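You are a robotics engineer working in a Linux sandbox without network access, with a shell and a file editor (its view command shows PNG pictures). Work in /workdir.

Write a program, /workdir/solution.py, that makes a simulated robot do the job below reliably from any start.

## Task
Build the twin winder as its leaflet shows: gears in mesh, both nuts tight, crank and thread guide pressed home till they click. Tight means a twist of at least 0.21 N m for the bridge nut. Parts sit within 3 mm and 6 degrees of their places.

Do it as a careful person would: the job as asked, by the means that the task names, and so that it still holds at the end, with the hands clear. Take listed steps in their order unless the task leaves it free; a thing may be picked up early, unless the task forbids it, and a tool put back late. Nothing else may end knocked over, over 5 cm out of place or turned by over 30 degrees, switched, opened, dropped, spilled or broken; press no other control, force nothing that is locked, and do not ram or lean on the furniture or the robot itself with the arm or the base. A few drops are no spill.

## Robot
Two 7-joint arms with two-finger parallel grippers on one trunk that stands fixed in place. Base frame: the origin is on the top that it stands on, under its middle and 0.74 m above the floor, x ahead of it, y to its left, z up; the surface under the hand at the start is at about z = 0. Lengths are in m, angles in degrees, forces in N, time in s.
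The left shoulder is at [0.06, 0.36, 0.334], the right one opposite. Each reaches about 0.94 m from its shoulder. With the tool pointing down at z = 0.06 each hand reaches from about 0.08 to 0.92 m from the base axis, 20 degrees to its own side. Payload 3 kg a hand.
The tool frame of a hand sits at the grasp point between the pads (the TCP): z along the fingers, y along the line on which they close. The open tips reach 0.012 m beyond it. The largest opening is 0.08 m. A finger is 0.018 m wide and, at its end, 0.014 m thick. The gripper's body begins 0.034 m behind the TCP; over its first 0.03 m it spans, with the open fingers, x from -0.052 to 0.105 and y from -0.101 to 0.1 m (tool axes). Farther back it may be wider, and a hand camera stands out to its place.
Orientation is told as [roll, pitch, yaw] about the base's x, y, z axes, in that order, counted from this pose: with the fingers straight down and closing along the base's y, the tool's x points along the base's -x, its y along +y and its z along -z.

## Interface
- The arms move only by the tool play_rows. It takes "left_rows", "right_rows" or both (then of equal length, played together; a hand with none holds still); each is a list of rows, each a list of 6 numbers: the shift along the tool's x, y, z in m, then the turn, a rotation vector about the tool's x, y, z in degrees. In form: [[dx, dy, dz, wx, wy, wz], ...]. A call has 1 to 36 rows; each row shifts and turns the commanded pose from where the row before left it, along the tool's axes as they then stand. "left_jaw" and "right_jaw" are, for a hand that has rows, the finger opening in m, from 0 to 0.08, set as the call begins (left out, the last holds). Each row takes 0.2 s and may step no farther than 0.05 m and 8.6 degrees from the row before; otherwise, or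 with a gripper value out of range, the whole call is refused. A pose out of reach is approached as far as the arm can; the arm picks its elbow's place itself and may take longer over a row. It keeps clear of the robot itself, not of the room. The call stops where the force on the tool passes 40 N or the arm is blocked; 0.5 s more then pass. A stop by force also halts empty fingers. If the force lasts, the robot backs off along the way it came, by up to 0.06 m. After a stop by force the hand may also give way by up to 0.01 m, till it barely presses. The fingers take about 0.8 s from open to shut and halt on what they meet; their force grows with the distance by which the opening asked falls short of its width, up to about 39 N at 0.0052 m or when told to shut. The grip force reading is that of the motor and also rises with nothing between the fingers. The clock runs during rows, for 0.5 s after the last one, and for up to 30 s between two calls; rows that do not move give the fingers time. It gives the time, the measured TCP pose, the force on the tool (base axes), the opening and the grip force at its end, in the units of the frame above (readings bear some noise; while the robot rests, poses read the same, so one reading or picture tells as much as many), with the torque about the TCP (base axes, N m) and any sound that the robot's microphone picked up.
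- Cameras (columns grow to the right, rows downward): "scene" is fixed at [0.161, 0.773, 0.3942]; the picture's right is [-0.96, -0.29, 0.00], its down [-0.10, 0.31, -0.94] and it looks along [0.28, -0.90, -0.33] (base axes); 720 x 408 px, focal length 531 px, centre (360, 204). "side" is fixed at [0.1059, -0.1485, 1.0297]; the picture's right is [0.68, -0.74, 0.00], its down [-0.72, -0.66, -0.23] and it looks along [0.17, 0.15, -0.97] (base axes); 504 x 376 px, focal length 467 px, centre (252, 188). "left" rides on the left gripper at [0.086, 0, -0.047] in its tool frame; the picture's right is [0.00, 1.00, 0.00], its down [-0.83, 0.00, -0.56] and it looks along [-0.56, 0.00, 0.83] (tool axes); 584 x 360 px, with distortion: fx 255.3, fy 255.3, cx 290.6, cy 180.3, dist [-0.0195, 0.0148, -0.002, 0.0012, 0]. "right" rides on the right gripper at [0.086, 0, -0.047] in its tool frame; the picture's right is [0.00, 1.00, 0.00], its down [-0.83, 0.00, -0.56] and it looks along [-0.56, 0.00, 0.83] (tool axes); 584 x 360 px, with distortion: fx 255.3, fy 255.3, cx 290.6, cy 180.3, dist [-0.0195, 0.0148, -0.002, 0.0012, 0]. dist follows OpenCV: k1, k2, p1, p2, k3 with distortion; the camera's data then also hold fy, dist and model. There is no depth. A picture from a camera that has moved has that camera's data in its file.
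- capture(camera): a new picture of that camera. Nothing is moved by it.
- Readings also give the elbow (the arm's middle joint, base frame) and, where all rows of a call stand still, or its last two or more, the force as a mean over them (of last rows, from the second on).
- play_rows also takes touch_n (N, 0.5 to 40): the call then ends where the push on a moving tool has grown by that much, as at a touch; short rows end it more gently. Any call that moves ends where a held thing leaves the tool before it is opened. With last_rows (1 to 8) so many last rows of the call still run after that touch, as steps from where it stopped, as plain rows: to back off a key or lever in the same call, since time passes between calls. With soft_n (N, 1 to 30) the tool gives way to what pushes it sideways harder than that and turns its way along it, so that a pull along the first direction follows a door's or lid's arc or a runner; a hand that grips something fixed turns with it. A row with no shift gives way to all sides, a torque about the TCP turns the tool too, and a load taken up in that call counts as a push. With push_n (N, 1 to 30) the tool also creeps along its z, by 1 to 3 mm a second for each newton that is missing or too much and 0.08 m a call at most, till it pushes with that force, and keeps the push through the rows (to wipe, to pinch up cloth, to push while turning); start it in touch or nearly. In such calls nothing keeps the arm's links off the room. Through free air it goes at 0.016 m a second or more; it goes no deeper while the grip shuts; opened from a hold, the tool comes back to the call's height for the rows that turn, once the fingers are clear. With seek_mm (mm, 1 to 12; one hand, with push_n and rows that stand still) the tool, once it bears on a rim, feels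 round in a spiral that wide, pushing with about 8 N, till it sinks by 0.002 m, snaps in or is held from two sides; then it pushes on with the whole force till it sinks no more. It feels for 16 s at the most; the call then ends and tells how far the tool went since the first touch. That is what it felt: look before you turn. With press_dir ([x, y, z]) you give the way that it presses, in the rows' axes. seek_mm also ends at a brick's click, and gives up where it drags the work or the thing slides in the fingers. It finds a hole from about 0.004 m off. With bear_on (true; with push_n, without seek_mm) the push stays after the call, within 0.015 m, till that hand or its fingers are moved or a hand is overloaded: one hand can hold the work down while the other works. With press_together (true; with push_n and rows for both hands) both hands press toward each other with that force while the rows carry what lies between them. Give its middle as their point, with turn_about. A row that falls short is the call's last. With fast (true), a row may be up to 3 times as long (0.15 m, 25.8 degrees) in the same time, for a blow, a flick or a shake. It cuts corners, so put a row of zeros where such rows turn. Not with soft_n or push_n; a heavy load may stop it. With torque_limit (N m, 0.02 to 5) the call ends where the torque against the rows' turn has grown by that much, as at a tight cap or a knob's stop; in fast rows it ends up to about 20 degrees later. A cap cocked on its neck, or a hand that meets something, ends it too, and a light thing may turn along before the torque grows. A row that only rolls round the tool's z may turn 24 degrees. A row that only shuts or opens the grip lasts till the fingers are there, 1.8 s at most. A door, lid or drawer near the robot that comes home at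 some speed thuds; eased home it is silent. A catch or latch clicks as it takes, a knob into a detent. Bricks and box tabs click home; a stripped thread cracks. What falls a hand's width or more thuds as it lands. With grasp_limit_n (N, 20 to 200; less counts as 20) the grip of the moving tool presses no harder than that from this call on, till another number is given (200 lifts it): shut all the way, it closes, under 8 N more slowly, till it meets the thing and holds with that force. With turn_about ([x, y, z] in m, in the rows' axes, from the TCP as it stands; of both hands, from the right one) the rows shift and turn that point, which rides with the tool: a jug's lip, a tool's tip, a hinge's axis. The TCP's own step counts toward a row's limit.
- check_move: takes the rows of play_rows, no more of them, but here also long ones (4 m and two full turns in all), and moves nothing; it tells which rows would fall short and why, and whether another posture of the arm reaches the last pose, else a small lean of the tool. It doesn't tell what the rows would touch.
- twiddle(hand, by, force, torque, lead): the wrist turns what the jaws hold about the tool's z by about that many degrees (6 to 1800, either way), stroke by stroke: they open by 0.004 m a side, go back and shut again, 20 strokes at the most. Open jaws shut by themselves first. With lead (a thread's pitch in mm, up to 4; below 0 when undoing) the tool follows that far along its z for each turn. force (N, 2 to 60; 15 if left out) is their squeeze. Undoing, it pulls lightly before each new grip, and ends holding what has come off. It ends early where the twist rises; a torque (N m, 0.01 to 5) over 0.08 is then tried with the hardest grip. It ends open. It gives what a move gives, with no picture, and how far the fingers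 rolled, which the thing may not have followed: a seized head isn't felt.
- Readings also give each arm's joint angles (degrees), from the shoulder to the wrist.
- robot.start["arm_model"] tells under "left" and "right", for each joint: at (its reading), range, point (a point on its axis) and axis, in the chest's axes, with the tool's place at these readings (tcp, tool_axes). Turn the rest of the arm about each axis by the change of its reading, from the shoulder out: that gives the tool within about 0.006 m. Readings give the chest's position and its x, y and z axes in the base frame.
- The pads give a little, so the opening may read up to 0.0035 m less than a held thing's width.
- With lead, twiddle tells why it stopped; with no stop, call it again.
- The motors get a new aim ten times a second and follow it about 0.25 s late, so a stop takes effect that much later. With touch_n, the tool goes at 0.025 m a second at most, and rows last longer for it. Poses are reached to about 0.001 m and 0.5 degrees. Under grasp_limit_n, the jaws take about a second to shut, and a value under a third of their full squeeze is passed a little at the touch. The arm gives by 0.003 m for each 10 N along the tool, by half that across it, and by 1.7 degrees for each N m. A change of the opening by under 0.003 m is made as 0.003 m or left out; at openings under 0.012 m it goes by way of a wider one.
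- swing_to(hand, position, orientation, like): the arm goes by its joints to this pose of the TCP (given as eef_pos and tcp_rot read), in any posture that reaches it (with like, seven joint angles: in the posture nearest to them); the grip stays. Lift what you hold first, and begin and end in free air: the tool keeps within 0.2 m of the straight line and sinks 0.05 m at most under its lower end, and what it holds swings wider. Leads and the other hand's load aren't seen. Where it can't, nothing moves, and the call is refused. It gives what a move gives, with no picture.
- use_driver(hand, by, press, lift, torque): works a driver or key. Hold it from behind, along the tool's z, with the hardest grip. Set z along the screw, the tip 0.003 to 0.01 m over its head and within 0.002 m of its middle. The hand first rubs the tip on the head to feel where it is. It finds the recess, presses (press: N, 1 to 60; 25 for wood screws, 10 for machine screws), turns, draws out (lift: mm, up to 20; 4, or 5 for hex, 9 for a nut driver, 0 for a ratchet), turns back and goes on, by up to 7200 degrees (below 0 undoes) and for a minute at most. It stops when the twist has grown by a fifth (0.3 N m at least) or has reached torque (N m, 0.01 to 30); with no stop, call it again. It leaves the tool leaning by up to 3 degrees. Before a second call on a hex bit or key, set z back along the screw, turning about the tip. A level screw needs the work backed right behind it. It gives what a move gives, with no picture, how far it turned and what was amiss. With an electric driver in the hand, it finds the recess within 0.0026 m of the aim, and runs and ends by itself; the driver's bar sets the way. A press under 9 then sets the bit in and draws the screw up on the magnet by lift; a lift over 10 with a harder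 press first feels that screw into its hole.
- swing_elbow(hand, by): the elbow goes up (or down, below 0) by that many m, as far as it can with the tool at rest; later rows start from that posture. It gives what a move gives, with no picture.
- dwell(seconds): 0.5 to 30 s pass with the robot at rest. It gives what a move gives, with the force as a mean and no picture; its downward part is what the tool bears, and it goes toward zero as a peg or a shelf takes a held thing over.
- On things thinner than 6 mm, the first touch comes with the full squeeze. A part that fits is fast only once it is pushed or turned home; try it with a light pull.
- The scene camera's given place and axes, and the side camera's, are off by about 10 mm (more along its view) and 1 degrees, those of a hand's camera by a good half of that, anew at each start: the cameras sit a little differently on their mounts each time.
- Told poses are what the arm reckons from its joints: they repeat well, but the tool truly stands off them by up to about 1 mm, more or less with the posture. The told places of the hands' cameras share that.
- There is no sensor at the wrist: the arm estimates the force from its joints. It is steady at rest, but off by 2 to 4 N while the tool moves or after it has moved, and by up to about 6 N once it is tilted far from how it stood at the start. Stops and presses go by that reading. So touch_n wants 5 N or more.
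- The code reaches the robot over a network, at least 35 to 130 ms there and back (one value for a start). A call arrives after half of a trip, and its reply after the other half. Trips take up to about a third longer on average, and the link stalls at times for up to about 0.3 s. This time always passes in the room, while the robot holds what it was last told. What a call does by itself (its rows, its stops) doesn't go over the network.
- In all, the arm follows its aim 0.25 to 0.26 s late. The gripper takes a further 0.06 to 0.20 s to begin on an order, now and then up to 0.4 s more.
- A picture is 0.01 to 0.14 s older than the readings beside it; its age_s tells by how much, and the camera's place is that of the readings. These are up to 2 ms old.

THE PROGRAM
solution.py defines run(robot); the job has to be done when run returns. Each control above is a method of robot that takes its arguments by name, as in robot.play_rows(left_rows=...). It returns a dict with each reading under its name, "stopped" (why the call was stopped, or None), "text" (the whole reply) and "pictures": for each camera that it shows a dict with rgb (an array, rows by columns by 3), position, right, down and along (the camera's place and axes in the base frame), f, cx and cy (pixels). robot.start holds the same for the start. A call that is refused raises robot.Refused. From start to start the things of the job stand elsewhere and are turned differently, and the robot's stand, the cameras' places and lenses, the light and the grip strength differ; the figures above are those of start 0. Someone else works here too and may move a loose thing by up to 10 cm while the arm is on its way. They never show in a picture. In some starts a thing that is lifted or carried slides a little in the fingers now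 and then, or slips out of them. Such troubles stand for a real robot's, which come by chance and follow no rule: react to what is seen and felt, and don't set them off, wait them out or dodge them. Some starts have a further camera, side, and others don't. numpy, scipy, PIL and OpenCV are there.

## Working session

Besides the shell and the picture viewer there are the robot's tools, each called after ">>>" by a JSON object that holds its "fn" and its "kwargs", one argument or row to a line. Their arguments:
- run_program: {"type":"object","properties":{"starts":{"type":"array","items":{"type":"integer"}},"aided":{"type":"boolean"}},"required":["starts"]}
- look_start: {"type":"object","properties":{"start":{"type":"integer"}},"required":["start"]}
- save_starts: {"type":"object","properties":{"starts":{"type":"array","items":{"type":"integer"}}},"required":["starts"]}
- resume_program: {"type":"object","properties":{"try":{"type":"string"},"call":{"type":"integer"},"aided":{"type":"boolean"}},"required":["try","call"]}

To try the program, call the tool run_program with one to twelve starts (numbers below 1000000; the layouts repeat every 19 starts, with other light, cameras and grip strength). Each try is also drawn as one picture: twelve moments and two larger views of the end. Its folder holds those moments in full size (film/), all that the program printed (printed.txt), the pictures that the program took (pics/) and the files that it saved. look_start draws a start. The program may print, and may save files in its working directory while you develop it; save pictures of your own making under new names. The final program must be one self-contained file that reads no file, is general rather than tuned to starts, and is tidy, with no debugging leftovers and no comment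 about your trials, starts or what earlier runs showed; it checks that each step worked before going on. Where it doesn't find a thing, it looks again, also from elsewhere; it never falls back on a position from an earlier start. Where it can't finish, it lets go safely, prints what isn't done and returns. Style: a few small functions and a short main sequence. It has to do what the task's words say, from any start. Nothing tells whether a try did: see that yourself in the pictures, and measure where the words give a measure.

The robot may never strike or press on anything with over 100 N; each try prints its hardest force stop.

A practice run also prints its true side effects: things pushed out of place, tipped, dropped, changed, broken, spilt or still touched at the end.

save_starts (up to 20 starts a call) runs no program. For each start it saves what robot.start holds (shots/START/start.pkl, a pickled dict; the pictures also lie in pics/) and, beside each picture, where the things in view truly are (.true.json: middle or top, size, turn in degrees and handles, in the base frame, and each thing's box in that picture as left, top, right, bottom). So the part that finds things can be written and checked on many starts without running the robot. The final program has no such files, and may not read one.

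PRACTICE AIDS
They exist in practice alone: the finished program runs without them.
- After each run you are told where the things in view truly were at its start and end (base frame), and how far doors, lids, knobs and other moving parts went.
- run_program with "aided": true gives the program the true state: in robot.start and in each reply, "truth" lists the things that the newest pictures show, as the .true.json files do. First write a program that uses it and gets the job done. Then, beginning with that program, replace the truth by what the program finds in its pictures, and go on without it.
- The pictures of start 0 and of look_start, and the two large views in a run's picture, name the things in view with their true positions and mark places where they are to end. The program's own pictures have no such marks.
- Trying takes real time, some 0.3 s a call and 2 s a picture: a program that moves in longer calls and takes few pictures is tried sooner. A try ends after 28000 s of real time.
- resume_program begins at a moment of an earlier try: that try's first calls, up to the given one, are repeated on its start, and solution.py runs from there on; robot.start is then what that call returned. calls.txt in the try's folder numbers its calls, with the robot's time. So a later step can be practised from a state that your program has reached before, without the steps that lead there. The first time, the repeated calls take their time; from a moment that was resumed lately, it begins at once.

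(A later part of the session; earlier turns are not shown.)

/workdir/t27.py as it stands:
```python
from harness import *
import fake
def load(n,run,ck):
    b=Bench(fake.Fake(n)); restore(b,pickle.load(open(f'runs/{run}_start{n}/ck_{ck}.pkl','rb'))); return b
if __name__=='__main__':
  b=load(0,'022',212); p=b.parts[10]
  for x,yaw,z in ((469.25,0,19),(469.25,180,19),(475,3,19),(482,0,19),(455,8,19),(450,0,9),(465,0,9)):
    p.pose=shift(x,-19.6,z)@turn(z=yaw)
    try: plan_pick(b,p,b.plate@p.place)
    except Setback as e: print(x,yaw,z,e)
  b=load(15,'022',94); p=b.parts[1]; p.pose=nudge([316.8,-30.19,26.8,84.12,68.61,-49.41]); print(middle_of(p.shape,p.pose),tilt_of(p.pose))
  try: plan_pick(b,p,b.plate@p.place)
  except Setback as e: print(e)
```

```bash
cd /workdir && cat src/k_hold.py src/l_seat.py src/m_main.py
```

```text
# ---------------------------------------------------------------- getting a part into the hand


def locate(bench, part, views):
    """Refines the part's pose in new views, and forgets it if they don't show the part there."""
    screens = bench.around(part.pose[:3, 3], 120, part)
    guesses = [part.pose, best_shift(part.shape, part.pose, views, 1.5 * flat_grid(7), screens)]
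    score, pose = max((settle(part.shape, guess, views, screens) for guess in guesses), key=first)
    log("  locate", round(score, 2), middle_of(part.shape, pose) - middle_of(part.shape, part.pose), rotvec(inv(part.pose) @ pose))
    shot(bench, views[-1], [(part.shape, pose)], screens)
    part.last_seen, part.pose = part.pose, pose if score > 0.35 else None
    if part.pose is None:
        raise Setback(f"the {part.kind} is not where it was")


def check_hold(arm):
    part = arm.load
    if arm.gap < 2.5:
        arm.load = None
        part.lose(arm.tool)
    if arm.gap < arm.grasp.width - 4.5:
        raise Setback(f"the {part.kind} has slipped")


def take(bench, arm, part, grasp, views=()):
    """From some way off: looks, comes in and closes the fingers on the part."""
    views = [*views, bench.view(arm)]
    arm.move(part.pose @ grasp.tool @ shift(z=-STANDOFF), jaw=grasp.opening)
    locate(bench, part, [*views, bench.view(arm)])
    tool = part.pose @ grasp.tool
    if clearance(hand_at(tool[None], grasp.opening), bench.things(part) + hand_at(arm.other.tool, arm.other.gap))[0] < -1.5:
        raise Setback(f"there is no room for the fingers at the {part.kind}")
    arm.move(tool @ shift(z=8 - STANDOFF), tool, step=5, touch_n=9)
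    if norm((arm.tool - tool)[:3, 3]) > 3:
        part.pose = None
        raise Setback(f"the fingers did not get round the {part.kind}")
    arm.move(arm.aim, jaw=0, wait=2)
    if not -4.5 < arm.gap - grasp.width < 4.5:
        arm.move(arm.aim, jaw=grasp.opening, wait=2)
        part.lose(tool)
        raise Setback(f"the fingers did not close on the {part.kind}")
    arm.load, arm.grasp, arm.in_hand = part, grasp, inv(arm.tool) @ part.pose


def withdraw(arm):
    back = arm.tool @ shift(z=-55)
    arm.move(back, hovering(back), step=20)


def release(arm):
    arm.load = None
    arm.move(arm.aim, jaw=arm.grasp.width + 7)
    withdraw(arm)


def sight_load(arm, view):
    """Learns how the part sits in the fingers. One view tells its height poorly, so small changes of that are ignored."""
    def slid(x, _=None):
        return arm.tool @ nudge(x) @ arm.in_hand

    def sunk(depth):
        start = np.r_[-depth * arm.tool[2, :3], 0, 0, 0]
        x = start + fit(shape, [view], lambda x, _: slid(start + x), [3, 3, 3, 1, 3, 3], [6, 4, 3, 2, 2])
        return likeness(shape, slid(x), [view]) - 0.05 * (depth > 0), x

    shape = arm.load.shape
    keep(arm, view)
    _, found = max(map(sunk, (0, 3, 6)), key=first)
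    log("  free", found)
    if abs(found[2]) < 1.8:
        found = fit(shape, [view], slid, [3, 3, 0.1, 0.5, 2, 3], [3, 2, 2], start=found)
    arm.in_hand = nudge(found) @ arm.in_hand
    log("  hand", found, round(likeness(shape, arm.tool @ arm.in_hand, [view]), 2))


def hand_over(bench, giver, handover):
    part, taker = giver.load, giver.other
    sight_load(giver, bench.view(giver))
    cost, grasp, giving, taking = handover.plan(giver, Grasp(inv(giver.in_hand), giver.grasp.width))
    if cost == np.inf:
        raise Setback(f"the {part.kind} cannot be handed over")
    bench.travel(giver, giving)
    check_hold(giver)
    part.pose = giver.tool @ giver.in_hand
    bench.travel(taker, taking)
    take(bench, taker, part, grasp, [bench.view(giver)])
    release(giver)
    bench.park(giver)
    part.pose = None


def carry(bench, arm, landing):
    """Takes the load to above the landing, and tells the pose that it is to have there."""
    cost, pose, joints = landing.plan(arm, arm.grasp)
    if cost == np.inf:
        raise Setback(f"there is no room to set the {arm.load.kind} down")
    bench.send(arm, joints, pose)
    return pose


def set_down(bench, arm, landing):
    part = arm.load
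    tool = carry(bench, arm, landing) @ inv(arm.in_hand)
    arm.move(shift(z=45) @ tool)
    arm.move(shift(z=-5) @ tool, step=3, touch_n=5)
    if (arm.tool - tool)[2, 3] > 25:
        raise Setback(f"the {part.kind} did not get down to the mat")
    part.lose(arm.tool)
    release(arm)
    recognise(bench, look_round(bench, part.last_seen[:3, 3]))


def pick(bench, part, seat):
    """Gets the part, or what is in its way, into a hand. Tells which arm has it and for what landing."""
    part, arm, grasp, joints, goal = plan_pick(bench, part, seat)
    part.tried.append((arm, part.pose @ grasp.tool))
    bench.send(arm, joints, part.pose)
    take(bench, arm, part, grasp)
    part.pose = None
    arm.move(hovering(arm.aim), step=20)
    check_hold(arm)
    if isinstance(goal, Handover):
        hand_over(bench, arm, goal)
        return arm.other, goal.landing
    return arm, goal


def recover(bench):
    """Brings the hands clear and lays down what they hold."""
    for arm in sorted(bench.arms, key=lambda arm: arm.load is not None):
        if arm.load:
            arm.load.pose = None
            arm.move(hovering(arm.tool), step=10)
            upright, as_held = (min(mat_landings(bench, arm.load, pose), key=lambda landing: landing.cost(arm, arm.grasp))
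                                for pose in (np.eye(4), FLIP @ inv(arm.grasp.tool)))
            set_down(bench, arm, upright if upright.cost(arm, arm.grasp) < np.inf else as_held)
        elif arm.tool[2, 3] < HOVER - 10 or norm((arm.tool - arm.other.tool)[:3, 3]) < 100:
            withdraw(arm)

# ---------------------------------------------------------------- putting a part in its place

NUT_TORQUE = 0.32
# Where to aim in one try after another: across the hand camera's view and along it, where it judges less well.
AIMS = np.array(sorted(flat_grid(3)[:, :2], key=lambda aim: norm(aim * [1.9, 1])))[:15] * [0.7, 0.85] - [0, 0.3]


def sight_plate(bench, view, screens=()):
    """The plate's pose as this view has it."""
    def moved(x, _=None):
        return bench.plate @ shift(*x[:2]) @ turn(z=x[2])

    found = fit(PLATE, [view], moved, [2, 2, 0.5], [5, 3, 2, 2], [*bench.things()[3:], *screens])
    log("  plate", found)
    return moved(found)


def enter(bench, arm, place, aside):
    """Lowers the load onto its mate, aiming that far aside, till it bears. Tells the tool's pose when it is home."""
    part, entry = arm.load, arm.load.fit.entry
    check_hold(arm)
    arm.move(shift(z=entry + 12) @ bench.plate @ place @ inv(arm.in_hand), wait=1)
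    check_hold(arm)
    view = bench.view(arm)
    sight_load(arm, view)
    plate = sight_plate(bench, view, [(part.shape, arm.tool @ arm.in_hand)])
    shot(bench, view, [(part.shape, arm.tool @ arm.in_hand), (PLATE, plate)])
    home = shift(*turn(z=yaw_of(view.pose))[:2, :2] @ aside) @ plate @ place @ inv(arm.in_hand)
    log("  want", (inv(arm.told_error) @ home)[:3, 3])
    arm.move(arm.lag() @ shift(z=entry + 5) @ home, step=2.5)
    arm.move(*(arm.lag() @ shift(z=height) @ home for height in (entry + 2.5, -4)), step=2.5, touch_n=6)
    log("  height", round((arm.tool - home)[2, 3], 1))
    check_hold(arm)
    return home


def work_down(arm, home):
    """Twists the load under a push till it is home. A wheel that stands on its neighbour's teeth is turned first."""
    way = arm.load.fit
    for teeth in (0.3, -0.6, 0.85, -0.4):
        if "gear" in arm.load.kind and 5 < (arm.tool - home)[2, 3] < 10:
            turned = arm.turned(teeth * arm.load.shape.period)
            arm.move(shift(z=2) @ arm.tool, shift(z=2) @ turned, step=2.5)
            arm.move(shift(z=-12) @ turned, step=2.5, touch_n=6); log("  height", round((arm.tool - home)[2, 3], 1))
    for push in sorted({min(8, way.push), way.push}):
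        if push and 1 + 2 * way.clicks < (arm.tool - home)[2, 3] < way.entry - 1.5:
            arm.move(*(arm.turned(way.twist * side) for side in (1, -1, 1, -1, 0)), step=2, wait=3, push_n=push)
            log("  height", round((arm.tool - home)[2, 3], 1))


def insert(bench, arm, landing):
    """Puts the load in; what is pressed later need only be started."""
    part, seat = arm.load, carry(bench, arm, landing)
    for aside in AIMS:
        home = enter(bench, arm, inv(bench.plate) @ seat, aside)
        work_down(arm, home)
        check_hold(arm)
        *off, height = (arm.tool - home)[:3, 3]
        if norm(off) > 3.5:
            break
        if height < (part.fit.entry - 2 if part.fit.press else 2.5):
            part.pose = shift(z=max(0, height)) @ seat @ turn(z=yaw_of(inv(seat) @ arm.tool @ arm.in_hand))
            return
    raise Setback(f"the {part.kind} does not go in")


def height_over(part, seat):
    """How high the part stands over its seat; endless unless it is on its mate."""
    offset = middle_of(part.shape, part.pose) - middle_of(part.shape, seat)
    return offset[2] if norm(offset[:2]) < 2.5 and abs(part.pose[2, 2]) > 0.99 else np.inf


def come_over(bench, tool, opening):
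    """Brings a hand to a little above this pose, turned as suits it. Tells the arm and the turned pose."""
    tools = spun(tool)
    cramped = tightness(bench, shift(z=4) @ tools, opening + 3)
    cost, arm, tool, joints = min(((cost + effort + 2 * arm.parked(), arm, tool, joints) for arm in bench.arms
                                   for cost, tool, effort, joints in zip(cramped, tools, *strain(bench, arm, tools))), key=first)
    if cost == np.inf:
        raise Setback("neither hand gets over the place")
    bench.send(arm, joints, tool)
    arm.move(shift(z=14) @ tool, jaw=opening)
    return arm, tool


def press(bench, part, seat):
    """Presses on the part with the fingertips, harder if need be, and tells whether it is home."""
    height = height_over(part, seat)
    arm, tool = come_over(bench, seat @ shift(z=part.fit.face + height + 12) @ FLIP, part.fit.gap)
    for force in (part.fit.press, part.fit.press + 7):
        arm.move(shift(z=-height - 18) @ tool, step=1.3, touch_n=force)
        log("  pressed", round((arm.tool - tool)[2, 3] + height, 1), arm.heard)
        home = abs((arm.tool - tool)[2, 3] + height) < 2.6 and (not part.fit.clicks or bench.clicked())
        if home:
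            break
        arm.move(shift(z=6) @ arm.tool)
    withdraw(arm)
    return home


def tighten(bench, seat):
    """Runs the nut down till it is tight, setting the hand true again after every few strokes."""
    arm, tool = come_over(bench, seat @ shift(z=21) @ FLIP, 42)
    for _ in range(14):
        arm.move(tool @ turn(z=yaw_of(inv(tool) @ arm.tool)), step=3, touch_n=9, jaw=42)
        arm.read(arm.robot.twiddle(hand=arm.side, by=480, force=22, lead=1.25, torque=NUT_TORQUE))
        if tight := "torque asked" in str(arm.reply["stopped"]):
            break
    withdraw(arm)
    return tight


def on_mate(part, seat, views, screens):
    """The likeliest pose of the part on the way up from its seat."""
    return best_shift(part.shape, seat, views, np.arange(0, part.fit.entry, 0.5)[:, None] * [0, 0, 1], screens)


def is_seen_home(bench, part):
    views, screens = [bench.view(min(bench.arms, key=Arm.parked))], bench.things(part)
    pose = on_mate(part, part.pose, views, screens)
    log("  seated", round(likeness(part.shape, pose, views, screens), 2), (pose - part.pose)[2, 3])
    return (pose - part.pose)[2, 3] < 4.5 and likeness(part.shape, pose, views, screens) > 0.3

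# ---------------------------------------------------------------- the job


def search_views(bench, part):
    """Sets of views: round where the part was last seen, and then of everything."""
    if part.last_seen is not None:
        yield look_round(bench, (*part.last_seen[:2, 3], MAT_TOP))
    views = look_round(bench, bench.plate[:3, 3])
    for arm in sorted(bench.arms, key=Arm.parked):
        bench.park(arm.other)
        views += tour(bench, arm)
    yield views


def search(bench, part, seat):
    """Finds a lost part, which may also have come to rest on its mate."""
    for views in search_views(bench, part):
        close, screens = closest_views(views, seat[:3, 3], 6), bench.things()
        score, pose = settle(part.shape, on_mate(part, seat, close, screens), close, screens)
        log("on mate", round(score, 2), (pose - seat)[:3, 3], len(close))
        part.pose = pose if score > 0.5 and len(close) > 2 else None
        recognise(bench, views)
        if part.pose is not None:
            log("found", part.kind, P(part.pose), getattr(part, "score", 0))
            return
    raise Setback(f"the {part.kind} is not to be seen")


def seat_for(bench, part):
    """The part's place; a wheel is turned so that its teeth fall between those of the one before."""
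    wheels = [other for other in bench.parts if other.fitted and "gear" in other.kind]
    if not wheels or "gear" not in part.kind:
        return bench.plate @ part.place
    teeth = (yaw_of(inv(bench.plate) @ wheels[-1].pose) - 90) / wheels[-1].shape.period
    return bench.plate @ part.place @ turn(z=part.shape.period * (0.5 - teeth) - 90)


def advance(bench, part, seat):
    """One go at the part. Tells whether it is home."""
    if part.pose is None:
        search(bench, part, seat)
    if height_over(part, seat) > (part.fit.entry - 2 if part.fit.press else 2.5):
        arm, landing = pick(bench, part, seat)
        if not landing.on_seat:
            set_down(bench, arm, landing)
            return False
        insert(bench, arm, landing)
        release(arm)
    tight = part.kind != "nut" or tighten(bench, seat)
    if tight and (press(bench, part, seat) if part.fit.press else is_seen_home(bench, part)):
        part.pose = shift(z=-height_over(part, seat)) @ part.pose
        return True
    part.lose(seat)
    raise Setback(f"the {part.kind} is not home")


def install(bench, part):
    seat = seat_for(bench, part)
    bench.arms[0].heard = bench.arms[1].heard = ""
    for _ in range(8):
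        try:
            recover(bench)
            part.fitted = advance(bench, part, seat)
        except Setback as setback:
            print(f"Setback: {setback}."); log("SETBACK", setback)
        if part.fitted:
            checkpoint(bench, part.kind)
            return
        if sum(arm.knocks for arm in bench.arms) > 2:
            break
    raise Setback(f"the {part.kind} could not be fitted")


def run(robot):
    bench = Bench(robot)
    try:
        survey(bench)
        for part in bench.parts:
            install(bench, part)
        print("The winder is built.")
    except (Setback, robot.Refused) as trouble:
        print(f"Stopped: {trouble}. Not done:", ", ".join(part.kind for part in bench.parts if not part.fitted))
    with contextlib.suppress(Setback, robot.Refused):
        recover(bench)
        for arm in bench.arms:
            bench.park(arm)
```

```bash
cd /workdir && cat harness.py s_dev.py ed.py dv.py lg sm ins
```

```text
"dev only: logging robot proxy, checkpoints, survey cache"
from dv import *
import os,re
T0=time.time()
def short(t):
    for a,b in ((r'; the commanded pose[^|]*',''),(r'stops so far[^|]*',''),(r'the force on the tool changed by as much as was asked','touch'),(r'stopped in row (\d+) \((left|right) hand\)',r'STOP \1'),(r'the (left|right) tool went since the first touch','went')): t=re.sub(a,b,t)
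    return t
class Proxy:
    def __init__(s,r): s._r=r; s.start=r.start; s.Refused=r.Refused; s.n=0; s.quiet=False
    def __getattr__(s,k):
        f=getattr(s._r,k)
        def g(**a):
            s.n+=1
            try: r=f(**a)
            except s.Refused as e: log(f'    #{s.n} {k} REFUSED',e); s.n-=1; raise
            if k=='capture': log(f'    #{s.n} capture',a['camera']); return r
            h=a.get('hand') or ('left' if 'left_rows' in a else 'right')
            o={x:(round(y,4) if isinstance(y,float) else y) for x,y in a.items() if x not in('hand','position','orientation','like','press_dir',h+'_rows')}
            extra=short(' | '.join(l for l in r['text'].split('\n') if not re.match(r'(time|left_|right_|chest |(left|right) joints allow)',l)))
            log(f"    #{s.n} t{r['time']} w{time.time()-T0:.0f} {k[:5]} {h[0]}",o or '',np.multiply(r[h+'_eef_pos'],1000),'F',r[h+'_force'],'gap',round(r[h+'_finger_gap']*1000,1),extra[:400],*([r[h+'_joint angles'][6]] if k=='twiddle' else []))
            if k=='swing_to' and abs(np.subtract(r[h+'_joint angles'],a['like'])).max()>15: log('    posture differs',np.round(a['like']),r[h+'_joint angles'])
            return r
        return g
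def startno(): return int(re.search(r'start(\d+)',os.getcwd()).group(1))
def state(b):
    return dict(model=b.robot.start['arm_model'],plate=b.plate,n=b.robot.n,
      parts=[{k:v for k,v in vars(p).items() if k not in('shape','tried','place')} for p in b.parts],
      arms=[{k:(b.parts.index(v) if k=='load' and v else v) for k,v in vars(a).items() if k not in('robot','other','chain','reply')} for a in b.arms])
def restore(b,s,full=True):
    b.plate=s['plate']
    for p,d in zip(b.parts,s['parts']): vars(p).update(d); p.shape=SHAPES[p.kind]; p.fit=FITS[p.kind]
    for a,d in zip(b.arms,s['arms']):
        if full:
            vars(a).update(d); a.load=None if d['load'] is None else b.parts[d['load']]
        else: a.mount_error,a.palette,a.told_error=d['mount_error'],d['palette'],d['told_error']; a.read(a.reply)
def checkpoint(b,name=''):
    pickle.dump(state(b),open(f'ck_{b.robot.n}.pkl','wb')); log('== CHECKPOINT',b.robot.n,name)
import dv; dv.checkpoint=checkpoint
def begin(robot,resume=None):
    r=Proxy(robot)
    if resume:
        s=pickle.load(open(f'/workdir/runs/{resume[0]}/ck_{resume[1]}.pkl','rb'))
        base=pickle.load(open('/workdir/cache/start%d.pkl'%startno(),'rb'))
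        r.start={**base,**{k:v for k,v in robot.start.items()}}; r.n=s['n']; b=Bench(r); restore(b,s); return b
    os.makedirs('/workdir/cache',exist_ok=True)
    pickle.dump({k:v for k,v in robot.start.items() if k!='pictures'},open('/workdir/cache/start%d.pkl'%startno(),'wb'))
    b=Bench(r); f='/workdir/cache/survey%d.pkl'%startno()
    if os.path.exists(f): restore(b,pickle.load(open(f,'rb')),False)
    else:
        V=survey(b); pickle.dump(state(b),open(f,'wb'))
        pickle.dump({a.side:(a.mount_error,b.plate,[dict(rgb=x.rgb,lens=x.lens,told=a.told_error@x.told,screens=[p for s,p in x.screens if s is not LEAFLET]) for x in V if x.palette is a.palette]) for a in b.arms},open('survey.pkl','wb'))
        for a in b.arms: log('mount',P(a.mount_error),a.told_error[:3,3])
        log('plate',P(b.plate))
    for p in b.parts: log('part',p.kind,None if p.pose is None else P(p.pose),round(getattr(p,'score',0),2))
    return b
import sys
sys.path.insert(0,'/workdir')
from harness import *
_t=dv.tighten
def tt(bench,seat):
    ok=_t(bench,seat)
    if ok and startno() in (19,26,27,30) and (inv(bench.plate)@seat)[1,3]<0:
        arm,tool=come_over(bench, seat @ shift(z=19) @ FLIP, 42)
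        arm.move(tool@turn(z=3),step=3); arm.move(tool,step=.5)
        def series(n,d):
            o=[]
            for i in range(n):
                arm.move(arm.aim@turn(z=d),wait=2); o.append((round(float(yaw_of(inv(tool)@arm.tool)),1),arm.reply[arm.side+'_wrist_torque'][2]))
            log('TORQUE',o)
        series(3,-.3); arm.move(arm.aim,jaw=0,wait=2); series(12,-.3); series(6,-2); series(24,.7)
        arm.move(arm.aim,jaw=42,wait=2); series(3,.5); withdraw(arm)
        ok=_t(bench,seat)
    return ok
dv.tighten=tt
def run(robot):
    bench=begin(robot)
    try:
        for part in bench.parts:
            if not part.fitted: install(bench, part)
        print("The winder is built.")
    except (Setback, robot.Refused) as trouble:
        print(f"Stopped: {trouble}.")
    with contextlib.suppress(Setback, robot.Refused):
        recover(bench)
        for arm in bench.arms: bench.park(arm)
def sub(f,a,b):
    import glob
    if '.' not in f: f=glob.glob(f'/workdir/src/{f}_*.py')[0]
    s=open(f).read(); assert s.count(a)==1,(f,s.count(a),a); open(f,'w').write(s.replace(a,b,1))
def span(f,a,b,new):
    "replace from a up to (not including) b"
    import glob
    if '.' not in f: f=glob.glob(f'/workdir/src/{f}_*.py')[0]
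    s=open(f).read(); assert s.count(a)==1,(f,s.count(a),a); i=s.index(a); j=s.index(b,i+1) if b else len(s); open(f,'w').write(s[:i]+new+s[j:])
import glob,pickle,time,json,sys
exec(''.join(open(f).read() for f in sorted(glob.glob('/workdir/src/*.py'))))
from dev0 import loadpics,sheet,rect,proj
np.set_printoptions(precision=2,suppress=True,linewidth=170)
def overlay(view,items,centre=None,half=45,k=5,screens=()):
    if centre is None: x0=y0=0; im=view.rgb
    else:
        c=view.project(np.array([centre],float))[0]; x0,y0=int(c[0])-half,int(c[1])-half
        im=cv2.warpAffine(view.rgb,np.float32([[1,0,-x0],[0,1,-y0]]),(2*half,2*half))
    im=cv2.resize(im,None,fx=k,fy=k,interpolation=cv2.INTER_CUBIC)
    for shape,pose in items:
        for u,v in outline_in(view,shape,pose,screens)[1]:
            cv2.circle(im,(int(round((u-x0+.5)*k-.5)),int(round((v-y0+.5)*k-.5))),1 if k>2 else 0,(0,255,255),-1)
    return im
def edgescore(shape,views,pose):
    s=[]
    for v in views:
        _,px,n,_=outline_in(v,shape,pose)
        if len(px):
            g=norm(sample(v.log,(px+.6*n)[None])-sample(v.log,(px-.6*n)[None]),axis=-1)[0]; s.append(np.sqrt(g))
    return np.concatenate(s).mean()
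_logf=None
def log(*a):
    global _logf
    import os
    if '/runs/' in os.getcwd():
        if _logf is None or _logf.name!=os.getcwd()+'/log.txt': _logf=open(os.getcwd()+'/log.txt','a')
        print(*a,file=_logf,flush=True)
    else: print(*a)
def P(T): return np.r_[T[:3,3],rotvec(T)].round(2)
def shot(b,v,items,screens=()):
    cv2.imwrite(f'm{b.robot.n}.jpg',overlay(v,items,k=2,screens=screens)[...,::-1],[cv2.IMWRITE_JPEG_QUALITY,92])
def keep(arm,v):
    pickle.dump(dict(jpg=cv2.imencode('.png',v.rgb)[1],lens=v.lens,pose=v.pose,tool=arm.tool,in_hand=arm.in_hand,kind=arm.load.kind,gap=arm.gap,side=arm.side),open(f'sl_{arm.robot.n}.pkl','wb'))
#!/bin/bash
# lg start [run] : log without captures
d=$(ls -d /workdir/runs/${2:-*}_start$1 | tail -1); echo $d; grep -v " capture " $d/log.txt | tr -s ' ' | tr -d "'"
#!/bin/bash
# summary of a run number
for d in /workdir/runs/$1_start*; do echo "## $d $(grep -c CHECKPOINT $d/log.txt) parts, $(grep -o ' w[0-9]* ' $d/log.txt | tail -1) $(tail -1 $d/printed.txt | cut -c1-200)"; grep -n "SETBACK\|^found\|REFUSED\|by rows\|out of reach\|40 N\|^part.*None\|^part.* 0\.[0-5]" $d/log.txt | grep -v "part.*\] 0\.[6-9]\|part bar.*\] 0$" | tr -s ' ' | tr -d "'" | sed 's/it found no way.*//; s/F \[.*gap/gap/; s/(the readings.*//; s/hand out of reach, approached as far as the arm can//' | cut -c1-170; done
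#!/usr/bin/env python3
import sys,re,glob,numpy as np
for d in sorted(glob.glob(f'/workdir/runs/{sys.argv[1]}_start*')):
    L=[l for l in open(d+'/log.txt') if ' capture ' not in l]; kind=''; out=[]
    V=lambda l:np.array(re.search(r'\[([^\]]*)\]',l)[1].split(),float)
    for i,l in enumerate(L):
        if l.startswith('plan'): kind=l[5:l.index('[')].split()[-1]+('/'+re.search(r'slant \d+ (\d+)',l)[1])
        if l.startswith('  want'):
            hs=[];j=i+1;e=None
            while j<len(L) and ('height' in L[j] or 'push_n' in L[j] or 'touch_n' in L[j] or not hs):
                if 'height' in L[j]: hs.append(L[j].split()[1])
                if 'seek_mm' in L[j]: hs.append('S'+str((V(L[j])-V(l))[:2].round(1)))
                if 'touch_n' in L[j] and e is None: e=(V(L[j])-V(l))[:2]
                j+=1
            if len(sys.argv)>2 or any('S' in h for h in hs) or (hs and float(hs[-1])>2 and 'nut' not in kind): out.append(f"{kind} e{np.linalg.norm(e):.1f} {' '.join(hs)}")
    print(d[14:],'; '.join(out))
```

```bash
cd /workdir && for s in 19 33; do ./lg $s 026 | grep "twidd\|TORQUE" | cut -c1-420; done; ls runs/026_start19 | grep -v "^m[0-9]\|^sl_\|^ck_"
```

```text
 #321 t642.6 w1306 twidd l {by: 480, force: 22, lead: 1.25, torque: 0.32} [317. 80.2 83.4] F [1.1, 1.9, 0.6] gap 44.9 fingers rolled: 480.0 | strokes: 4 -91.7
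 #323 t674.0 w1436 twidd l {by: 480, force: 22, lead: 1.25, torque: 0.32} [317.5 81.1 85.8] F [1.4, 1.5, 0.8] gap 44.6 fingers rolled: 480.0 | strokes: 4 -197.9
 #325 t714.0 w1588 twidd l {by: 480, force: 22, lead: 1.25, torque: 0.32} [316.9 80.4 83.1] F [0.4, 0.9, 1.0] gap 44.6 fingers rolled: 480.0 | strokes: 4 -143.1
 #327 t753.7 w1741 twidd l {by: 480, force: 22, lead: 1.25, torque: 0.32} [317.7 80.6 83.6] F [0.9, 2.6, 2.1] gap 44.6 fingers rolled: 480.0 | strokes: 4 -88.0
 #329 t799.4 w1926 twidd l {by: 480, force: 22, lead: 1.25, torque: 0.32} [316.9 79.2 85.9] F [1.3, 0.5, 0.0] gap 44.2 fingers rolled: 480.0 | strokes: 6 -53.6
 #331 t850.6 w2119 twidd l {by: 480, force: 22, lead: 1.25, torque: 0.32} [317.4 80. 85.7] F [0.9, 1.2, 0.8] gap 45.4 fingers rolled: 354.0 | strokes: 6 | stopped: the twist at the wrist rose to the torque asked for -45.2
 #354 t920.3 w2307 twidd l {by: 480, force: 22, lead: 1.25, torque: 0.32} [ 317.7 -119.4 83.8] F [1.4, 2.2, 0.8] gap 45.6 fingers rolled: 480.0 | strokes: 4 -83.6
 #356 t952.5 w2418 twidd l {by: 480, force: 22, lead: 1.25, torque: 0.32} [ 317.9 -119.3 84.4] F [1.4, 2.1, 2.0] gap 45.4 fingers rolled: 480.0 | strokes: 4 -188.6
 #358 t993.1 w2555 twidd l {by: 480, force: 22, lead: 1.25, torque: 0.32} [ 316.9 -119.5 82.7] F [-0.1, 2.5, 0.9] gap 45.4 fingers rolled: 480.0 | strokes: 4 -132.9
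 #360 t1034.0 w2686 twidd l {by: 480, force: 22, lead: 1.25, torque: 0.32} [ 317.3 -119.5 83.7] F [0.2, 2.1, 0.9] gap 45.4 fingers rolled: 480.0 | strokes: 4 -79.6
 #362 t1074.0 w2819 twidd l {by: 480, force: 22, lead: 1.25, torque: 0.32} [ 316.6 -120.3 86.1] F [2.0, 3.8, 1.5] gap 45.4 fingers rolled: 322.0 | strokes: 5 | stopped: the twist at the wrist rose to the torque asked for -53.1
TORQUE [(-0.3, 0.1), (-0.8, 0.03), (-0.8, 0.02)]
TORQUE [(-1.0, -0.21), (-1.1, -0.03), (-1.4, 0.01), (-1.7, -0.2), (-2.0, -0.12), (-2.3, -0.26), (-2.7, -0.06), (-3.0, 0.04), (-3.3, -0.04), (-3.8, -0.04), (-3.9, -0.15), (-4.2, -0.13)]
TORQUE [(-6.2, 0.02), (-8.3, 0.0), (-10.5, 0.09), (-12.5, -0.04), (-14.5, 0.04), (-16.3, 0.21)]
TORQUE [(-16.0, 0.22), (-15.4, 0.19), (-14.4, 0.18), (-13.9, 0.13), (-13.2, 0.09), (-12.5, 0.06), (-11.8, 0.07), (-11.2, 0.07), (-10.2, 0.18), (-9.8, 0.19), (-8.7, 0.2), (-8.3, 0.23), (-7.7, 0.22), (-6.8, 0.22), (-6.3, 0.03), (-5.4, 0.09), (-5.0, 0.23), (-4.0, 0.17), (-3.6, 0.08), (-2.7, 0.03), (-1.9, 0.19), (-1.5, 0.39), (-0.8, 0.39), (-0.1, 0.26)]
TORQUE [(0.5, 0.15), (1.3, 0.1), (1.8, 0.12)]
 #422 t1184.2 w3331 twidd l {by: 480, force: 22, lead: 1.25, torque: 0.32} [ 316.6 -119.8 85.3] F [1.5, 2.6, 1.7] gap 44.4 fingers rolled: 480.0 | strokes: 4 -81.5
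 #424 t1229.2 w3503 twidd l {by: 480, force: 22, lead: 1.25, torque: 0.32} [ 317.1 -119.6 87.2] F [0.1, 1.7, 1.3] gap 44.4 fingers rolled: 480.0 | strokes: 5 -190.3
 #426 t1276.1 w3667 twidd l {by: 480, force: 22, lead: 1.25, torque: 0.32} [ 316.3 -118.9 87. ] F [1.7, 2.2, 2.3] gap 44.4 fingers rolled: 480.0 | strokes: 4 -134.8
 #428 t1311.8 w3797 twidd l {by: 480, force: 22, lead: 1.25, torque: 0.32} [ 317. -119.6 85.7] F [0.2, 1.6, 2.5] gap 43.7 fingers rolled: 156.0 | strokes: 4 | stopped: the twist at the wrist rose to the torque asked for -59.9
 #328 t681.3 w1439 twidd l {by: 480, force: 22, lead: 1.25, torque: 0.32} [318.2 80.5 83.1] F [-0.3, -0.8, 0.6] gap 44.7 fingers rolled: 480.0 | strokes: 5 -40.5
 #330 t714.0 w1580 twidd l {by: 480, force: 22, lead: 1.25, torque: 0.32} [317.5 80.7 84.4] F [-0.1, -0.3, -0.1] gap 44.7 fingers rolled: 480.0 | strokes: 4 -146.8
 #332 t754.1 w1726 twidd l {by: 480, force: 22, lead: 1.25, torque: 0.32} [317.7 81. 83.8] F [0.5, -0.4, -0.6] gap 44.7 fingers rolled: 480.0 | strokes: 4 -92.9
 #334 t785.6 w1861 twidd l {by: 480, force: 22, lead: 1.25, torque: 0.32} [317.1 81.2 83.7] F [-0.2, -1.1, 0.2] gap 44.7 fingers rolled: 480.0 | strokes: 4 -194.9
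 #336 t838.9 w2074 twidd l {by: 480, force: 22, lead: 1.25, torque: 0.32} [317.1 80.9 85.4] F [0.1, -1.6, -0.7] gap 44.9 fingers rolled: 480.0 | strokes: 6 -146.5
 #338 t909.4 w2383 twidd l {by: 480, force: 22, lead: 1.25, torque: 0.32} [317.6 81. 85.6] F [0.1, -0.4, -0.2] gap 44.9 fingers rolled: 480.0 | strokes: 8 -92.2
 #340 t954.1 w2569 twidd l {by: 480, force: 22, lead: 1.25, torque: 0.32} [317.1 81.1 86.2] F [-0.3, -0.5, 0.0] gap 44.9 fingers rolled: 480.0 | strokes: 5 -193.5
 #342 t1018.3 w2813 twidd l {by: 480, force: 22, lead: 1.25, torque: 0.32} [316.9 81.6 87.2] F [-0.6, -0.3, 0.0] gap 44.3 fingers rolled: 480.0 | strokes: 8 -162.6
 #344 t1073.7 w3028 twidd l {by: 480, force: 22, lead: 1.25, torque: 0.32} [315.9 80. 87.1] F [0.0, 0.1, -0.3] gap 44.1 fingers rolled: 480.0 | strokes: 7 -117.9
 #346 t1128.4 w3225 twidd l {by: 480, force: 22, lead: 1.25, torque: 0.32} [317.3 81.3 87.5] F [0.1, -1.3, -0.6] gap 44.7 fingers rolled: 480.0 | strokes: 7 -72.6
 #348 t1190.8 w3477 twidd l {by: 480, force: 22, lead: 1.25, torque: 0.32} [317.4 81.1 86.1] F [-0.4, 0.1, 0.2] gap 44.5 fingers rolled: 390.0 | strokes: 7 -102.8
 #350 t1254.4 w3721 twidd l {by: 480, force: 22, lead: 1.25, torque: 0.32} [317.1 81.7 87.6] F [0.0, 0.1, -0.4] gap 44.1 fingers rolled: 441.0 | strokes: 7 | stopped: the twist at the wrist rose to the torque asked for -179.9
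 #395 t1369.2 w3957 twidd l {by: 480, force: 22, lead: 1.25, torque: 0.32} [ 318.1 -118.6 84.8] F [-0.2, -1.2, -0.1] gap 46.2 | fingers rolled: 480.0 | strokes: 4 -85.8
 #397 t1402.0 w4071 twidd l {by: 480, force: 22, lead: 1.25, torque: 0.32} [ 317.4 -118.8 84.7] F [-0.5, -0.1, 0.8] gap 45.4 | fingers rolled: 480.0 | strokes: 4 -189.7
 #399 t1443.1 w4198 twidd l {by: 480, force: 22, lead: 1.25, torque: 0.32} [ 317.6 -119. 84. ] F [-1.4, -0.6, -0.2] gap 45.4 | fingers rolled: 480.0 | strokes: 4 -134.6
 #401 t1483.3 w4333 twidd l {by: 480, force: 22, lead: 1.25, torque: 0.32} [ 317.4 -118.9 83.9] F [-0.6, -0.5, -1.0] gap 45.4 | fingers rolled: 480.0 | strokes: 4 -80.9
 #403 t1518.4 w4459 twidd l {by: 480, force: 22, lead: 1.25, torque: 0.32} [ 317.4 -117.4 86.5] F [-1.1, -0.5, 0.9] gap 45.6 | fingers rolled: 480.0 | strokes: 4 -187.5
 #405 t1573.2 w4659 twidd l {by: 480, force: 22, lead: 1.25, torque: 0.32} [ 318. -119.6 86.9] F [-1.3, 0.8, -0.1] gap 44.3 | fingers rolled: 480.0 | strokes: 6 -132.1
 #407 t1619.2 w4814 twidd l {by: 480, force: 22, lead: 1.25, torque: 0.32} [ 317.7 -118.7 88.2] F [-0.8, -0.9, -0.8] gap 44.3 | fingers rolled: 480.0 | strokes: 4 -77.2
 #409 t1639.8 w4899 twidd l {by: 480, force: 22, lead: 1.25, torque: 0.32} [ 317.4 -118.8 85.7] F [-0.6, -0.6, -0.2] gap 44.5 | fingers rolled: 121.0 | strokes: 3 | stopped: the twist at the wrist rose to the torque asked for -135.3
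calls.txt
film
film.png
log.txt
pics
printed.txt
solution.py
survey.pkl
```

```bash
cd /workdir && cat runs/026_start*/log.txt | grep "  locate" | awk '{print $2}' | sort -n | uniq -c | awk '{printf "%s:%s ", $2, $1}'; echo; cat smoke.py | head -50
```

```text
0.24:1 0.27:1 0.32:1 0.33:1 0.41:2 0.42:1 0.46:2 0.51:1 0.54:3 0.56:1 0.57:2 0.58:3 0.59:4 0.6:4 0.61:2 0.63:2 0.64:2 0.65:4 0.66:5 0.67:5 0.68:11 0.69:11 0.7:11 0.71:6 0.72:13 0.73:13 0.74:11 0.75:9 0.76:4 0.77:18 0.78:10 0.79:14 0.8:13 0.81:12 0.82:20 0.83:14 0.84:13 0.85:4 0.86:1 0.87:2 0.88:1 0.91:1 
"kinematic dry run: catches crashes and planning dead ends"
from t27 import *
import dv,sys,traceback
class F(fake.Fake):
    n=0
    def play_rows(s,touch_n=None,push_n=None,press_dir=None,**k):
        h='left' if 'left_rows' in k else 'right'; arm=[a for a in s.b.arms if a.side==h][0]
        q=np.array([s.r[h+'_joint angles']],float); T=s.C[h].tools(q)[0]; stop=None
        for r in k[h+'_rows']:
            assert norm(r[:3])<=.05 and norm(r[3:])<=8.6
            T=T@nudge([*np.multiply(r[:3],1000),*r[3:]]); q,ok=s.C[h].solve(T[None],q,4)
        if touch_n and touch_n!=9: T=shift(z=4 if touch_n==6 else 5 if touch_n==5 else 18)@T; q,ok=s.C[h].solve(T[None],q,5); stop='touch'
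        r=s.set(h,q[0]); r['stopped']=stop; r['heard']='snap'
        if h+'_jaw' in k:
            r[h+'_finger_gap']=k[h+'_jaw']
            f=sys._getframe(2)
            if f.f_code.co_name=='take' and not k[h+'_jaw']: r[h+'_finger_gap']=f.f_locals['grasp'].width/1000
        return r
    def swing_to(s,**k): r=super().swing_to(**k); r['stopped']=None; s.n+=1; return r
    def twiddle(s,**k): return {**s.r,'stopped':'torque asked'}
def quiet(f):
    def g(*a):
        with contextlib.redirect_stdout(None): return f(*a)
    return g
dv.fit=lambda shape,views,model,spread,reaches,screens=(),start=0.:(model(np.zeros(len(spread)),views[0]),np.zeros(len(spread)))[1]
dv.likeness=lambda *a:.8
dv.best_shift=lambda shape,pose,*a:pose
dv.shot=dv.keep=dv.checkpoint=lambda *a:None
dv.log=lambda *a:print(*a) if a[0] in('NOWAY',) or a[0]=='plan' and (a[4]!='seat' or a[6]>9) else None
_sd=dv.set_down
def sd(b,arm,l):
    p=arm.load; pose=l.plan(arm,arm.grasp)[1]; _sd(b,arm,l); p.pose=pose
dv.set_down=sd; dv.recognise=lambda *a:None
def go(n):
    b=Bench(F(n%19)); b.robot.b=b; b.robot.verbose=False; restore(b,pickle.load(open(f'cache/survey{n}.pkl','rb')),False)
    for a in b.arms: a.told_error=np.eye(4); a.read(a.reply)
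    for a in b.arms: b.park(a)
    print('##',n)
    for p in b.parts:
        if p.pose is None: print('missing',p.kind); p.pose=b.plate@p.place; p.fitted=True; continue
        try: install(b,p)
        except Setback as e: print('STOP',e); break
    recover(b); print(b.robot.n,'swings')
    return b
if __name__=='__main__':
  for n in sys.argv[1:]: go(int(n))
```

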